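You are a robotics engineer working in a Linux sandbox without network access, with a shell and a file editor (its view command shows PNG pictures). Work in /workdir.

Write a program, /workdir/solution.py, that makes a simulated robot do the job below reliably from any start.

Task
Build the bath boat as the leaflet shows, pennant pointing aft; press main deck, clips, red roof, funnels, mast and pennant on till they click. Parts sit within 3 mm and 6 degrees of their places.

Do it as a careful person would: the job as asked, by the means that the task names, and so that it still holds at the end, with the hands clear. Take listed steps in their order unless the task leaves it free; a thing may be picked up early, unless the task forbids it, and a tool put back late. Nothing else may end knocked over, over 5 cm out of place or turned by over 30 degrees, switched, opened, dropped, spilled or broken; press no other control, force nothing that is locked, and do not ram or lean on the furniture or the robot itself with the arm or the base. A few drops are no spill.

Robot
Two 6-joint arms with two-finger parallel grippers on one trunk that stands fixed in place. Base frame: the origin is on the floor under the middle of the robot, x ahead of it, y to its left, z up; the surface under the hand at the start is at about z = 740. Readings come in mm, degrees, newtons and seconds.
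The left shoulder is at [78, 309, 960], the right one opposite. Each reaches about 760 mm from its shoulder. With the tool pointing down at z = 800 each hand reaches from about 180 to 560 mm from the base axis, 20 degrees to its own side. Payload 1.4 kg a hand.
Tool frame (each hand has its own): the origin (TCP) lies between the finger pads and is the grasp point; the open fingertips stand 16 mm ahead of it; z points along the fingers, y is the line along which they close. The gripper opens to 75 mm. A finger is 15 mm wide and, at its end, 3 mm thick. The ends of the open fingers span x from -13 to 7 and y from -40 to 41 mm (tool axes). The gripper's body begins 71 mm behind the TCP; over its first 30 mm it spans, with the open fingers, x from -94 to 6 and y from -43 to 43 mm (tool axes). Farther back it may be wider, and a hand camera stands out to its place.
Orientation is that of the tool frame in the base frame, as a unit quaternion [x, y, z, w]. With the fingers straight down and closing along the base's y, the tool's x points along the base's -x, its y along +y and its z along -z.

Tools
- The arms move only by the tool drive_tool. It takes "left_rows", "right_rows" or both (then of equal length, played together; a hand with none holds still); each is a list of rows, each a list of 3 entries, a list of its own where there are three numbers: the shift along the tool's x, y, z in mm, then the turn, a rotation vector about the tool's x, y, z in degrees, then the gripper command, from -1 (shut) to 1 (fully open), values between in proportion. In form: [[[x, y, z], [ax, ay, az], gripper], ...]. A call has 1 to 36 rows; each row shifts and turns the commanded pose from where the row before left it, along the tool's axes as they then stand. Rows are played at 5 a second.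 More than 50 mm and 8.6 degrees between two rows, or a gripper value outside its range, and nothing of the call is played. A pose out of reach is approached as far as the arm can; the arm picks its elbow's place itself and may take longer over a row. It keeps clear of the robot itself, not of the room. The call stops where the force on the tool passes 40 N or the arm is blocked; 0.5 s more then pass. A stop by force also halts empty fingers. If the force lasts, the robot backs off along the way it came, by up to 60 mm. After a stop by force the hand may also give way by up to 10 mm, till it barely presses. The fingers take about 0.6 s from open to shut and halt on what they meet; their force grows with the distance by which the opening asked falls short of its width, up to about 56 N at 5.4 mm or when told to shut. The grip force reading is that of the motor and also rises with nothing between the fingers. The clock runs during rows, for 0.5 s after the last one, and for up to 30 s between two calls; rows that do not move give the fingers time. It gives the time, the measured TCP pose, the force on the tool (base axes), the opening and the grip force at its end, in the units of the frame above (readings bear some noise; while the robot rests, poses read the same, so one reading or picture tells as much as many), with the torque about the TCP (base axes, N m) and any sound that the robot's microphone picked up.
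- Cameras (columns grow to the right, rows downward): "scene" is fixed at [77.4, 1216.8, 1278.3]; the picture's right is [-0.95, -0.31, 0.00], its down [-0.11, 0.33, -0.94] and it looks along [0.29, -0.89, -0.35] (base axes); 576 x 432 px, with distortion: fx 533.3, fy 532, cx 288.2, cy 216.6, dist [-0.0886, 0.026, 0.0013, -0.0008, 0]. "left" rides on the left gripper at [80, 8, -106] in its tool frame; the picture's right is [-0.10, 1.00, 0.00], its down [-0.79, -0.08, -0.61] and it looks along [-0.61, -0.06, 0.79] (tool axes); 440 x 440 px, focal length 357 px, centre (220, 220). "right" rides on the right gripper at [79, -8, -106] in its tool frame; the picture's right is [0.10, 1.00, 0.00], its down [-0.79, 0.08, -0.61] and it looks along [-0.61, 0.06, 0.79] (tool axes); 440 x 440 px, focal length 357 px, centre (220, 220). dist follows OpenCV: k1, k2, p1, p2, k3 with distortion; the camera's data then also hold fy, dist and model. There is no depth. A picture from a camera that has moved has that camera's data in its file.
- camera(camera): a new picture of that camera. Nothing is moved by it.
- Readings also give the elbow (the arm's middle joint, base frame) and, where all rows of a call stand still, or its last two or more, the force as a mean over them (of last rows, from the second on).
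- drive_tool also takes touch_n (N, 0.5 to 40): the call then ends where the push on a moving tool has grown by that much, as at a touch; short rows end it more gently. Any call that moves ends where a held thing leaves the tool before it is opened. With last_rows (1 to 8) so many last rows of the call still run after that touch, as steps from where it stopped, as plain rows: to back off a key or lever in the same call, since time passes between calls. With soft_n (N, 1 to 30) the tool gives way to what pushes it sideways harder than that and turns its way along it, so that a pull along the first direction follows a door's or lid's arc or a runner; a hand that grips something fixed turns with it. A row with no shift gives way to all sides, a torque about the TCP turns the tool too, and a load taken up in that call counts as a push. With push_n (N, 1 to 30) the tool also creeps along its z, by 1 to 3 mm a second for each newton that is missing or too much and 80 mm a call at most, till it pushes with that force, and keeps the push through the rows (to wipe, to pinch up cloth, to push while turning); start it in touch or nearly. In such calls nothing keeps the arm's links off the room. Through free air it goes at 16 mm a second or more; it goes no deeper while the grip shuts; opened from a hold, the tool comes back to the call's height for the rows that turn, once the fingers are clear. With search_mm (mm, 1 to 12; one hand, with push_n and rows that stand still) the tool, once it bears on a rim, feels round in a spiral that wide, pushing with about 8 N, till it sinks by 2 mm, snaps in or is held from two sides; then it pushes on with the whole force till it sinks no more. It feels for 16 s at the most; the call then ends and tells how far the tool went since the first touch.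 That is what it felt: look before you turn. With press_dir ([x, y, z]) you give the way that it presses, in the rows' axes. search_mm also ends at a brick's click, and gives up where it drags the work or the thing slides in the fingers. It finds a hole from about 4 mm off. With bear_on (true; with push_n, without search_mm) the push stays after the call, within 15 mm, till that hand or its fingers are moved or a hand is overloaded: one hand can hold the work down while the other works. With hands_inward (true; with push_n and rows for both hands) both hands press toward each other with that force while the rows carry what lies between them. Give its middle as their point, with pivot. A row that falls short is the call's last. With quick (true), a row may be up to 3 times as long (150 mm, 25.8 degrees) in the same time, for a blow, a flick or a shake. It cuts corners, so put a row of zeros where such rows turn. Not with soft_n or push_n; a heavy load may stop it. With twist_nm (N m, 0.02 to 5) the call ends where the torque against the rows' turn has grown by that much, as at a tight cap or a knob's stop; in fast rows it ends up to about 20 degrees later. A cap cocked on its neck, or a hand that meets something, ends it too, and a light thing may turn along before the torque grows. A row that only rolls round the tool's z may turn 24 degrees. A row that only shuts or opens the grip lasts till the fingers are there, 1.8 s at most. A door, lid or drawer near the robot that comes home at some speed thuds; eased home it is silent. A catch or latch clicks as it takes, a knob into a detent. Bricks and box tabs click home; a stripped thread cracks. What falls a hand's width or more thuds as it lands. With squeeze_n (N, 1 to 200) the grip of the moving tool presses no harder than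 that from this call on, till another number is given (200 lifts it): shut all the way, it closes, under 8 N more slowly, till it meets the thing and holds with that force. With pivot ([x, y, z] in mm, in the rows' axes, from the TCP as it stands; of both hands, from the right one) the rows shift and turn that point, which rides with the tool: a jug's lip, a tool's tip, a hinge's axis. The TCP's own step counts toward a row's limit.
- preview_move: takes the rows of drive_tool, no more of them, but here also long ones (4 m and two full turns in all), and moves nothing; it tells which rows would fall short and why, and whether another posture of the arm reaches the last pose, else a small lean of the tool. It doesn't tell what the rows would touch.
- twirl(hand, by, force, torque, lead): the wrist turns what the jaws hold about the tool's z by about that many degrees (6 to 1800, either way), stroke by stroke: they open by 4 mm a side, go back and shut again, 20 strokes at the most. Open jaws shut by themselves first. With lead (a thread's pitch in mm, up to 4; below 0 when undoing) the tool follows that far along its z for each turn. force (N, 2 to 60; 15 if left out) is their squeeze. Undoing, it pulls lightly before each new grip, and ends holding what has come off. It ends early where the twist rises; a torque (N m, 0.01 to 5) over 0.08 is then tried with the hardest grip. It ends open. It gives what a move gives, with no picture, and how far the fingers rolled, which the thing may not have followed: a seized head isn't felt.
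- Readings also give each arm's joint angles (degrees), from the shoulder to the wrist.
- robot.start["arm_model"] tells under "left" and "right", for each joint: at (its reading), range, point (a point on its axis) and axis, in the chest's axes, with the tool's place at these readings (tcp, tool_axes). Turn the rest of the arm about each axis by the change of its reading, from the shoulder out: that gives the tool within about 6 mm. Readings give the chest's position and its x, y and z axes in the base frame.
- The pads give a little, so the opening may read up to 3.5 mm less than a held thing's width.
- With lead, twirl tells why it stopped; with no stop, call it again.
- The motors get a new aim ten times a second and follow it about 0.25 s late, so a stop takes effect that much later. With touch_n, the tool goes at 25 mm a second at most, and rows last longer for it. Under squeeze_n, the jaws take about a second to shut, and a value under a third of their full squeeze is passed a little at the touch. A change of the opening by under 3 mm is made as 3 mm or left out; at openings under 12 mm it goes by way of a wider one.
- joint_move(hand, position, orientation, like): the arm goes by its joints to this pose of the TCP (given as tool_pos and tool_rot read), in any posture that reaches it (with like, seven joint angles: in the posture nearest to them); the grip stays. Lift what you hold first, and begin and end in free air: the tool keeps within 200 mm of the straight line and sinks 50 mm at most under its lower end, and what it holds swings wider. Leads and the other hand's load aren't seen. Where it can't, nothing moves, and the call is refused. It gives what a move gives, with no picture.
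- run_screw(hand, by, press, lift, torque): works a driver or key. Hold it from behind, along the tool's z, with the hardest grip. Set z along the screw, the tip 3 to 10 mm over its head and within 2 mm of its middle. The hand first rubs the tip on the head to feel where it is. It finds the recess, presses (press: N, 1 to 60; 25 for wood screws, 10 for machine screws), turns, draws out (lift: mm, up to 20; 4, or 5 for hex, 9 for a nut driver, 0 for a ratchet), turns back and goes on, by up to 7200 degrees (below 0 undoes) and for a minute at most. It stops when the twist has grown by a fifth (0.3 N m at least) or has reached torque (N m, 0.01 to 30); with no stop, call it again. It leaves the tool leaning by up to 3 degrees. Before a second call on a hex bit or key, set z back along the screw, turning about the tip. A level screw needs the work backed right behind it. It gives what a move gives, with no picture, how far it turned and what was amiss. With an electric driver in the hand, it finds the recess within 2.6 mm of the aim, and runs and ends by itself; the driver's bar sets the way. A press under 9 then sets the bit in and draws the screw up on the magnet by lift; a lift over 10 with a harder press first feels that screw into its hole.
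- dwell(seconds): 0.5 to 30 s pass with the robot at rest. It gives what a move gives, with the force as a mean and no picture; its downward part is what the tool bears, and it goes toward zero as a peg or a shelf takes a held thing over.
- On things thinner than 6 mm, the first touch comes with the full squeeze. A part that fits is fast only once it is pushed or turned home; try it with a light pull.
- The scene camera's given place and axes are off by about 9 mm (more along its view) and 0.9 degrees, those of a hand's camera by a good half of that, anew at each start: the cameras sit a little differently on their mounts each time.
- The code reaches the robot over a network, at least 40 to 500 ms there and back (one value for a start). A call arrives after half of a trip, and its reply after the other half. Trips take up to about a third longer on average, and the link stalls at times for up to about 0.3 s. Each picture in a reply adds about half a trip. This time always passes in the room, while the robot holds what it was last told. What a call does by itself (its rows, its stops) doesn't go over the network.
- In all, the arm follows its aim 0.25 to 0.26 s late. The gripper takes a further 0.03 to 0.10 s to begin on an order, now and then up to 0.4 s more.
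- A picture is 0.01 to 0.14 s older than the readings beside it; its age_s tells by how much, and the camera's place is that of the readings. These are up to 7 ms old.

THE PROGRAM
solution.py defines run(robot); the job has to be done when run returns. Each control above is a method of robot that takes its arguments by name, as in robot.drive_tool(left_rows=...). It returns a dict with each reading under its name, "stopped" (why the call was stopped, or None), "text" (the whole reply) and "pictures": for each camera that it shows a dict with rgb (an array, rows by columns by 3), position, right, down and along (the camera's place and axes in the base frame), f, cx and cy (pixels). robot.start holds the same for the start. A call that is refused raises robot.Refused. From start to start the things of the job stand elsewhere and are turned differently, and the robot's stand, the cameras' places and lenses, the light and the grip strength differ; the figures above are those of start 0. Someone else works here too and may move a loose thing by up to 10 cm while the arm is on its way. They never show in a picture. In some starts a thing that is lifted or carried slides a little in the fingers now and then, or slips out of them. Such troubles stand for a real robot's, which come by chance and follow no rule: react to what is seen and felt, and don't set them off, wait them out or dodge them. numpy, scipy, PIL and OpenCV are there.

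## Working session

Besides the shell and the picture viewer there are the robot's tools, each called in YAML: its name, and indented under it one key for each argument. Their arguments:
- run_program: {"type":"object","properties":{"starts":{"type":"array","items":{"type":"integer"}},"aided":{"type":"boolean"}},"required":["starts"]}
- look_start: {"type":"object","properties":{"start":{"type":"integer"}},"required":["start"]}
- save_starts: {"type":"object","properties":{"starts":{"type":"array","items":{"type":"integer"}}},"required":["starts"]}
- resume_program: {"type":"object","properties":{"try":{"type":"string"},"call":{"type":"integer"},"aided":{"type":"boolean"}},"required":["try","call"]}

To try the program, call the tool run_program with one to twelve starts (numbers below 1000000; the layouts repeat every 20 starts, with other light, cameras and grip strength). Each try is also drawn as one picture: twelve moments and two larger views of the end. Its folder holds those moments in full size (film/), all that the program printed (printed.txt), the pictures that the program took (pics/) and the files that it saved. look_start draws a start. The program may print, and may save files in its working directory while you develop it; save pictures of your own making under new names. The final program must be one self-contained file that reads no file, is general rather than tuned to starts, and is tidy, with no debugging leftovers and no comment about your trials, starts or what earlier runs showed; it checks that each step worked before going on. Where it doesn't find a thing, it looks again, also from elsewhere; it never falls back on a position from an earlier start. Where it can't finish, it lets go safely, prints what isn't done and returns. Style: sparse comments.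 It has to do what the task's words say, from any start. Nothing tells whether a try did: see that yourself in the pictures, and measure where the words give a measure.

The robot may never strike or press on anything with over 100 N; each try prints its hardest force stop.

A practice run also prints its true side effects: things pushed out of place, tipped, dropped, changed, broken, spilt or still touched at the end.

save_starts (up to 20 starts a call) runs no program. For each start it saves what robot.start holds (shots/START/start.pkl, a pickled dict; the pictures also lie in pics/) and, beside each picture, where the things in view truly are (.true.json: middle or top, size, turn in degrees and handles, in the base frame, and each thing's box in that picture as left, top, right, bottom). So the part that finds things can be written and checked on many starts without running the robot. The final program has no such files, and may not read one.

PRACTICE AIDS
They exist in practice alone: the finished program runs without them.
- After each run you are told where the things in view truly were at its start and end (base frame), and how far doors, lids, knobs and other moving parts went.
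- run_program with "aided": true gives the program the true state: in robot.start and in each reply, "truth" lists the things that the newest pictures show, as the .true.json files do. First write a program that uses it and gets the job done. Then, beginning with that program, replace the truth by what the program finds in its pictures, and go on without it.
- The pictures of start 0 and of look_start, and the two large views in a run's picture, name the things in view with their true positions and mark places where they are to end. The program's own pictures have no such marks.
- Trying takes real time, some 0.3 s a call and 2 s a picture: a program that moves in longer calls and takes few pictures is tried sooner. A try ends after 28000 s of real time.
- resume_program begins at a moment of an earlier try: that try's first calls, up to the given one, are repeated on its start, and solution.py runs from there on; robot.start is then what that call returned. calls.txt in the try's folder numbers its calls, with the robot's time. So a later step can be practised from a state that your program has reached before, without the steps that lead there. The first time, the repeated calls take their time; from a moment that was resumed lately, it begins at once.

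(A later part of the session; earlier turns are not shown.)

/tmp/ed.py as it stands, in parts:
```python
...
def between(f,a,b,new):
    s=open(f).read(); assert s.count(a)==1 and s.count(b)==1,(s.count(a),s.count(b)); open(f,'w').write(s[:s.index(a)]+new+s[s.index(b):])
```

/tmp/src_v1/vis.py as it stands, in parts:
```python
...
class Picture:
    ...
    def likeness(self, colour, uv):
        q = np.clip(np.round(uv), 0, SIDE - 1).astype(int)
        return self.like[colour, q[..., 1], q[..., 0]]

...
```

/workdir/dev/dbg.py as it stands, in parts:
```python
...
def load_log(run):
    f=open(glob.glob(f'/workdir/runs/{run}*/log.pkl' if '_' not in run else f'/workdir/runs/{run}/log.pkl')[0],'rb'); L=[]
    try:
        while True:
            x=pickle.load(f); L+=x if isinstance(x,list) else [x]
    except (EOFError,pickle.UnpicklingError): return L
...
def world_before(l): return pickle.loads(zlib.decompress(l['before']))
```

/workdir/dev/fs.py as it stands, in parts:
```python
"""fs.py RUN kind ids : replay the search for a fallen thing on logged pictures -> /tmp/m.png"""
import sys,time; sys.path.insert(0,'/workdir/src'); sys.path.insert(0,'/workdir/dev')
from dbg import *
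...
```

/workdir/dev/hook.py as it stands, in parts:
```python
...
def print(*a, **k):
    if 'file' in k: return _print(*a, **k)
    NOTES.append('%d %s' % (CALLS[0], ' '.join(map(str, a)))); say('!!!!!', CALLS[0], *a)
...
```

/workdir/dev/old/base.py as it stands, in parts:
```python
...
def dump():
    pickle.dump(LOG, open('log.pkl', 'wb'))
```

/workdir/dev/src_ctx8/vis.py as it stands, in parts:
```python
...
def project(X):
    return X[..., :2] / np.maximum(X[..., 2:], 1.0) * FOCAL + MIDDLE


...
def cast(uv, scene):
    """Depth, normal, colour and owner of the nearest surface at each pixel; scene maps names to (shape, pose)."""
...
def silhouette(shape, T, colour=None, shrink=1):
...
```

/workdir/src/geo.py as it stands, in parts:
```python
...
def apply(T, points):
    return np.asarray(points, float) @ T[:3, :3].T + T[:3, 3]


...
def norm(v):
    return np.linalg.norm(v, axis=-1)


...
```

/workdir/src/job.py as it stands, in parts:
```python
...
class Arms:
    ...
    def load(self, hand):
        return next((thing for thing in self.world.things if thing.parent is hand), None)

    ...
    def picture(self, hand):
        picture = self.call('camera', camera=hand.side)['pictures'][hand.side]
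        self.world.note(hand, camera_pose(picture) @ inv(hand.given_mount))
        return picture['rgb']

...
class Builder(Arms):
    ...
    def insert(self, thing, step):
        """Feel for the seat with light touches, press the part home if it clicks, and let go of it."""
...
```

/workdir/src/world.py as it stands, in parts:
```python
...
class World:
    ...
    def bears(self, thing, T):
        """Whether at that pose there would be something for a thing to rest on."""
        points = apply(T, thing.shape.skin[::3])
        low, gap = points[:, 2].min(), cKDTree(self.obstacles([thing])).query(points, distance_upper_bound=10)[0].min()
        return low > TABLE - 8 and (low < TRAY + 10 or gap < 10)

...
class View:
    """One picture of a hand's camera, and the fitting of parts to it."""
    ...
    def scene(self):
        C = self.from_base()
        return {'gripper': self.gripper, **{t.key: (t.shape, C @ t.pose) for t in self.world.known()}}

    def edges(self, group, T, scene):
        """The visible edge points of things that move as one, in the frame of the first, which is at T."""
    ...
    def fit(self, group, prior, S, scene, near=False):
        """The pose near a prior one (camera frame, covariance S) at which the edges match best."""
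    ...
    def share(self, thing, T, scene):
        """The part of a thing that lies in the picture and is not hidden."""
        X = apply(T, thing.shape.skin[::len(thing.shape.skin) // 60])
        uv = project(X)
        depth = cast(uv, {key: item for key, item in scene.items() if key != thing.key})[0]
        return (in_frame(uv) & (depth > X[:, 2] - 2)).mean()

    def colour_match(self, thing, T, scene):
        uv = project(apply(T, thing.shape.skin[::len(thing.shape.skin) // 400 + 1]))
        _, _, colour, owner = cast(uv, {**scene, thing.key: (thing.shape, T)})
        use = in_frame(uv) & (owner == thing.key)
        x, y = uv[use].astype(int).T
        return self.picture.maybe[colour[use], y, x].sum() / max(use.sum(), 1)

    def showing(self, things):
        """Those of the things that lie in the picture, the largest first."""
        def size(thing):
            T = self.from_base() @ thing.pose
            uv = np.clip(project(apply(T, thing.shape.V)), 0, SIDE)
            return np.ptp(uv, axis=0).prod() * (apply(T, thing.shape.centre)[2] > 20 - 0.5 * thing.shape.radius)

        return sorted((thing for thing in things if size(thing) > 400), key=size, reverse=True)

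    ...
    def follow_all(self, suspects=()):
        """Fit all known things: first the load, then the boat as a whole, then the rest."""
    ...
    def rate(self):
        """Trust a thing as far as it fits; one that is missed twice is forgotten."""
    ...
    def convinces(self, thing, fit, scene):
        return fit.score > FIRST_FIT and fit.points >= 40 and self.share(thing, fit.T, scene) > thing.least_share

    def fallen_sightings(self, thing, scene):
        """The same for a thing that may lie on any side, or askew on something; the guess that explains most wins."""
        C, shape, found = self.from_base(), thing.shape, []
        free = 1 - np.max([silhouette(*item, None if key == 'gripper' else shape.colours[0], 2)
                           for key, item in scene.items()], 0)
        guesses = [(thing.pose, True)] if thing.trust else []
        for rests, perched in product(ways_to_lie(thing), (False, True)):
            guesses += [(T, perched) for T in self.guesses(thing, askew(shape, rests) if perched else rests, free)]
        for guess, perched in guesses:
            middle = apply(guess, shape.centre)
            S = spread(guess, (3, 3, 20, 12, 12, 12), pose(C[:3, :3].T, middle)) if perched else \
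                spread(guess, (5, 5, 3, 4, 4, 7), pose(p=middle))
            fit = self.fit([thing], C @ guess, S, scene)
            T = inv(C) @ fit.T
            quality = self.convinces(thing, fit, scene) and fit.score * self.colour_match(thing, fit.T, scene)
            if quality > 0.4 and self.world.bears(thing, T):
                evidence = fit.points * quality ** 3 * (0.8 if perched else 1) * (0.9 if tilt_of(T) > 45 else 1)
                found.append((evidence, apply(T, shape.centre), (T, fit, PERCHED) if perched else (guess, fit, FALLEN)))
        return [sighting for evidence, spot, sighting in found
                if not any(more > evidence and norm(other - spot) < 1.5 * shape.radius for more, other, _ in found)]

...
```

```bash
cd /workdir; export OMP_NUM_THREADS=1 OPENBLAS_NUM_THREADS=1; python3 - <<'E'
import sys; sys.path.insert(0,'/workdir/dev'); from ed import *
between('world',"    def colour_match(self","    def showing(self","""    def likeness(self, thing, T, scene):
        \"\"\"How well the picture inside a thing's outline suits it: the right colours, and no edges but its own.\"\"\"
        uv = np.argwhere(silhouette(thing.shape, T, shrink=2))[:, ::-1] * 2 + 0.5
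        _, _, colour, owner = cast(uv, {**scene, thing.key: (thing.shape, T)})
        use = owner == thing.key
        x, y = uv[use].astype(int).T
        known = cKDTree(project(apply(T, self.edges([thing], T, scene)['sharp']))).query(uv[use])[0] < 3.5
        stray = np.clip(np.sqrt(self.picture.tensor[y, x, ::2].sum(1)) / 0.06 - 1, 0, 1) * ~known
        return self.picture.maybe[colour[use], y, x].mean(), stray.mean()

""")
sub('world',"quality = self.convinces(thing, fit, scene) and fit.score * self.colour_match(thing, fit.T, scene)","quality = self.convinces(thing, fit, scene) and fit.score * self.likeness(thing, fit.T, scene)[0]")
E
cat > dev/fset.py <<'E'
import sys,time; sys.path.insert(0,'/workdir/src'); sys.path.insert(0,'/workdir/dev')
from dbg import *
import world
U=(0,0,1);D=(0,0,-1);S=None
# run, kind, looks, centre, down-side in part frame (abs x/y or signed z)
SET=[('038_start49','cabin',[19,22,23,24],(256,60,756),'top'),('038_start49','cabin',[28,29],(299,397,780),'x'),('038_start49','cabin',[34,35],(539,48,755),'foot'),
('041_start4','cabin',[110,111,113,115],(502,274,770),'foot'),('041_start0','motor',[21,22,25,26,27],(383,158,795),'foot'),('041_start3','motor',[21,22,23,27],(453,197,758),'y'),
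('041_start2','ballast',[34,35],(508,245,756),'y'),('041_start2','ballast',[41],(489,120,750),'foot'),('041_start2','cabin',[94,95],(527,176,755),'foot'),('041_start2','sun deck',[107,108],(500,-11,752),'foot'),
('041_start2','wheelhouse',[134,135],(603,-223,762),'x'),('041_start2','wheelhouse',[141],(299,-305,755),'foot'),('041_start2','roof',[154,155],(536,-62,746),'top'),('041_start2','roof',[161],(301,-301,747),'top'),
('041_start2','roof',[167],(491,43,762),'x'),('041_start2','roof',[174],(300,389,747),'foot'),('041_start4','motor',[21,22],(450,370,756),'top'),('041_start4','motor',[28,30],(298,397,765),'x'),('041_start4','ballast',[53,54],(584,85,750),'foot'),
('041_start2','deck',[53,54],(625,363,754),'foot'),
('039_start40','cabin',[10,11],(497,454,759),'foot'),('039_start40','motor',[11],(424,365,756),'foot'),('039_start40','ballast',[10,11],(420,450,754),'foot'),('039_start40','sun deck',[7,8,9],(649,-163,756),'foot'),
('039_start40','wheelhouse',[6,7,8],(650,-258,757),'foot'),('039_start40','roof',[6,7,8],(652,-333,749),'foot')]
if __name__=='__main__':
    out=[]; part=int(sys.argv[1]); _l=View.likeness; rec=[]
    def lk(self,thing,T,scene):
        m=_l(self,thing,T,scene); f=sys._getframe(1).f_locals; P=f['T']
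        rec.append(dict(score=f['fit'].score,pts=f['fit'].points,col=m[0],stray=m[1],perched=f['perched'],c=apply(P,thing.shape.centre),down=-P[2,:3],bears=self.world.bears(thing,P),share=self.share(thing,T,scene),P=P)); return m
    View.likeness=lk; cache={}; world.FIRST_FIT=0.42
    for run,kind,ids,c,side in sorted(SET)[part::2]:
        if run not in cache: cache={run:load_log(run)}
        for i in ids:
            l=cache[run][i]; w=world_before(l); h=w.hands[l['side']]
            t=[t for t in w.things if t.kind==kind][0]; t.parent,t.trust,t.fallen=None,0.0,True
            v=View(w,h,cv2.imdecode(l['rgb'],1)); v.follow_all(); v.rate(); rec.clear(); t0=time.time(); v.fallen_sightings(t,v.scene())
            out.append((run,kind,i,c,side,list(rec),time.time()-t0))
    pickle.dump(out,open(f'/tmp/fset{part}.pkl','wb'))
E
cat > dev/fsee.py <<'E'
import pickle,numpy as np,sys
R=sorted(pickle.load(open('/tmp/fset0.pkl','rb'))+pickle.load(open('/tmp/fset1.pkl','rb')),key=lambda r:r[:3])
def right(k,r,c,side):
    d=r['down']; a=np.abs(d).argmax(); s='xy'[a] if a<2 else 'top' if d[2]>0 else 'foot'
    if k in('wheelhouse','roof'): s=s.replace('y','x')
    if k=='ballast': s=s.replace('top','foot')
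    return s==side and np.linalg.norm(r['c']-c)<16
if __name__=='__main__':
  for run,k,i,c,side,rec,t in R:
    rec=[r for r in rec if r['bears']]; key=lambda r:r['pts']*(r['score']*r['col']*np.exp(-4*r['stray']))**3
    f=lambda rs:'%.2f %3d c%.2f s%.3f p%d ev%3.0f'%(*[max(rs,key=key)[x] for x in('score','pts','col','stray','perched')],key(max(rs,key=key))) if rs else '-'.ljust(30)
    print(run[1:3]+run[9:],k[:6].ljust(6),'%3d'%i,side.ljust(4),f([r for r in rec if right(k,r,c,side)]),'|',f([r for r in rec if not right(k,r,c,side)]),'%.0fs'%t)
E
(python3 dev/fset.py 0 & python3 dev/fset.py 1; wait); python3 dev/fsee.py
```

```text
3849 cabin   19 top  0.52 502 c0.76 s0.155 p0 ev  5 | 0.42 367 c0.74 s0.378 p0 ev  0 7s
3849 cabin   22 top  0.76 337 c0.81 s0.205 p1 ev  7 | 0.83 224 c0.80 s0.369 p0 ev  1 7s
3849 cabin   23 top  0.80 324 c0.86 s0.173 p1 ev 14 | 0.88 227 c0.86 s0.264 p1 ev  4 15s
3849 cabin   24 top  -                              | -                              7s
3849 cabin   28 x    0.80 300 c0.75 s0.061 p1 ev 31 | 0.45 225 c0.52 s0.152 p1 ev  0 11s
3849 cabin   29 x    0.81 167 c0.75 s0.072 p1 ev 16 | 0.45 293 c0.52 s0.146 p1 ev  1 6s
3849 cabin   34 foot 0.89 322 c0.96 s0.013 p1 ev168 | 0.69 456 c0.96 s0.014 p1 ev114 12s
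3849 cabin   35 foot 0.99  72 c0.99 s0.006 p0 ev 64 | 0.63 156 c0.99 s0.007 p0 ev 35 17s
3940 ballas  10 foot -                              | 0.66  98 c0.93 s0.195 p1 ev  2 12s
3940 ballas  11 foot 0.77 192 c0.91 s0.001 p0 ev 66 | 0.74 180 c0.98 s0.042 p1 ev 40 19s
3940 cabin   10 foot -                              | -                              7s
3940 cabin   11 foot 0.94 285 c0.95 s0.008 p0 ev187 | 0.73 438 c0.95 s0.015 p0 ev123 24s
3940 motor   11 foot 0.81 280 c0.91 s0.052 p0 ev 61 | 0.83 184 c0.77 s0.164 p0 ev  7 5s
3940 roof     6 foot -                              | 0.54 163 c0.72 s0.035 p1 ev  6 2s
3940 roof     7 foot 0.97 125 c0.96 s0.069 p0 ev 43 | 0.77 196 c0.94 s0.068 p1 ev 33 3s
3940 roof     8 foot -                              | -                              6s
3940 sun de   7 foot -                              | 0.50 107 c0.98 s0.137 p1 ev  3 7s
3940 sun de   8 foot 0.91 240 c0.95 s0.131 p0 ev 32 | 0.55 239 c0.97 s0.144 p1 ev  7 8s
3940 sun de   9 foot 0.91 153 c0.91 s0.088 p0 ev 30 | 0.60 202 c0.95 s0.070 p1 ev 16 6s
3940 wheelh   6 foot -                              | 0.50 170 c0.57 s0.110 p0 ev  1 14s
3940 wheelh   7 foot 0.70 121 c0.84 s0.094 p1 ev  8 | 0.58 198 c0.86 s0.065 p1 ev 11 4s
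3940 wheelh   8 foot 0.91 186 c0.93 s0.046 p0 ev 67 | 0.75 278 c0.93 s0.035 p0 ev 62 5s
410 motor   21 foot -                              | 0.55 222 c0.72 s0.066 p1 ev  6 4s
410 motor   22 foot -                              | 0.50 226 c0.71 s0.055 p1 ev  5 3s
410 motor   25 foot -                              | 0.47 132 c0.67 s0.086 p1 ev  1 3s
410 motor   26 foot -                              | 0.55 234 c0.73 s0.061 p1 ev  8 4s
410 motor   27 foot -                              | 0.54 234 c0.76 s0.074 p1 ev  7 4s
412 ballas  34 y    -                              | 0.60  99 c0.95 s0.145 p1 ev  3 18s
412 ballas  35 y    0.77 200 c0.87 s0.019 p0 ev 46 | 0.67 144 c0.94 s0.040 p1 ev 22 20s
412 ballas  41 foot 0.83 162 c0.92 s0.057 p0 ev 37 | 0.73  87 c0.99 s0.055 p1 ev 17 13s
412 cabin   94 foot 0.94 250 c0.95 s0.078 p0 ev 69 | 0.77 326 c0.96 s0.059 p0 ev 63 11s
412 cabin   95 foot 0.86 224 c0.93 s0.007 p1 ev107 | 0.68 335 c0.93 s0.005 p1 ev 82 8s
412 deck    53 foot 0.84 408 c0.96 s0.072 p0 ev 88 | 0.66 114 c0.99 s0.018 p1 ev 26 38s
412 deck    54 foot 0.90 569 c0.97 s0.076 p0 ev153 | 0.74 258 c0.92 s0.222 p0 ev  6 30s
412 roof   154 top  0.89 288 c0.94 s0.043 p0 ev100 | 0.88 165 c0.93 s0.248 p0 ev  5 3s
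412 roof   155 top  0.90 343 c0.96 s0.066 p0 ev 99 | 0.52 323 c0.88 s0.113 p1 ev  8 3s
412 roof   161 top  0.88 296 c0.97 s0.126 p1 ev 40 | 0.62 312 c0.94 s0.121 p1 ev 15 3s
412 roof   167 x    0.93 163 c0.95 s0.036 p1 ev 73 | -                              3s
412 roof   174 foot 0.95 159 c0.96 s0.026 p0 ev 90 | 0.76 238 c0.96 s0.026 p0 ev 69 3s
412 sun de 107 foot 0.84 322 c0.90 s0.069 p0 ev 60 | 0.56 303 c0.90 s0.137 p1 ev  8 9s
412 sun de 108 foot 0.64 339 c0.89 s0.075 p0 ev 26 | 0.45 306 c0.81 s0.136 p1 ev  3 9s
412 wheelh 134 x    -                              | 0.77 342 c0.90 s0.048 p0 ev 63 4s
412 wheelh 135 x    -                              | 0.74 407 c0.94 s0.022 p1 ev103 6s
412 wheelh 141 foot 0.69 205 c0.78 s0.013 p0 ev 27 | 0.59 274 c0.78 s0.011 p0 ev 24 8s
413 motor   21 y    0.60 218 c0.71 s0.042 p1 ev 10 | -                              3s
413 motor   22 y    0.52 276 c0.69 s0.040 p0 ev  8 | 0.53 134 c0.86 s0.138 p1 ev  2 4s
413 motor   23 y    0.73 283 c0.87 s0.117 p1 ev 18 | 0.67 153 c0.71 s0.184 p1 ev  2 6s
413 motor   27 y    0.52 277 c0.66 s0.049 p0 ev  6 | 0.54 149 c0.83 s0.156 p1 ev  2 4s
414 ballas  53 foot 0.94 123 c0.79 s0.017 p0 ev 40 | 0.61 111 c0.82 s0.100 p1 ev  4 13s
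414 ballas  54 foot 0.82 209 c0.85 s0.028 p0 ev 51 | 0.58 196 c0.89 s0.057 p1 ev 14 8s
414 cabin  110 foot 0.76 298 c0.87 s0.109 p1 ev 23 | 0.73 397 c0.89 s0.065 p1 ev 50 9s
414 cabin  111 foot 0.85 328 c0.82 s0.044 p1 ev 64 | 0.82 413 c0.83 s0.033 p1 ev 87 12s
414 cabin  113 foot 0.88  85 c0.98 s0.061 p1 ev 27 | 0.56 132 c0.96 s0.065 p1 ev  9 11s
414 cabin  115 foot 0.77 298 c0.89 s0.096 p1 ev 30 | 0.83 386 c0.93 s0.038 p1 ev112 11s
414 motor   21 top  0.88 195 c0.94 s0.054 p0 ev 58 | 0.60 270 c0.78 s0.053 p0 ev 14 5s
414 motor   22 top  0.92 178 c0.97 s0.062 p0 ev 59 | 0.64 309 c0.78 s0.063 p0 ev 18 5s
414 motor   28 x    0.68 146 c0.65 s0.117 p0 ev  3 | 0.60 130 c0.68 s0.077 p1 ev  4 4s
414 motor   30 x    0.55 164 c0.64 s0.123 p0 ev  2 | 0.58 159 c0.71 s0.085 p1 ev  4 4s
```

```bash
cd /workdir; wc -l src/*.py; ls dev; ls runs | tail -20
```

```text
# Notes (dev only)
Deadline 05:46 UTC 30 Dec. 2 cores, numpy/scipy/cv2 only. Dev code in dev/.
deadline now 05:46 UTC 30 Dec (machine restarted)
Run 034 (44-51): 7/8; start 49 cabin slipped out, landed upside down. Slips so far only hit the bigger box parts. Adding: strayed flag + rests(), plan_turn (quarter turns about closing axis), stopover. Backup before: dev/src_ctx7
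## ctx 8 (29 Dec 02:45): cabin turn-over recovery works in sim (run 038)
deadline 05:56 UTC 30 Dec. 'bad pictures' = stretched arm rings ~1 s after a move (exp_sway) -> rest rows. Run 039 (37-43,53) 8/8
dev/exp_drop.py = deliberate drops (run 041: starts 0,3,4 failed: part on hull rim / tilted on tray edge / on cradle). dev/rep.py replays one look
  103 src/geo.py
  555 src/job.py
   58 src/kin.py
  177 src/parts.py
  230 src/plan.py
  270 src/vis.py
  515 src/world.py
 1908 total
berth.py
cover.py
creep.py
crop.py
dbg.py
e_side.py
ed.py
exp
exp_drop.py
exp_fallen.py
exp_slip.py
exp_sway.py
exp_tamp.py
fs.py
fsee.py
fset.py
hook.py
lm.py
mk.py
mkexp.sh
mont.py
old
p.py
q.sh
r1.py
refine.py
rep.py
src_ctx4
src_ctx5
src_ctx7
src_ctx8
t1.py
t10.py
t11.py
t1_0.pkl
t2.py
t5.py
t6.py
t7.py
t8.py
t9.py
tc.py
td.py
te.py
tg.py
tm.py
tr.py
ts.py
turn.py
v.py
z.py
034_start49
034_start50
034_start51
035_start49
036_start49
037_start49
038_start49
039_start37
039_start38
039_start39
039_start40
039_start41
039_start42
039_start43
039_start53
040_start37
041_start0
041_start2
041_start3
041_start4
```

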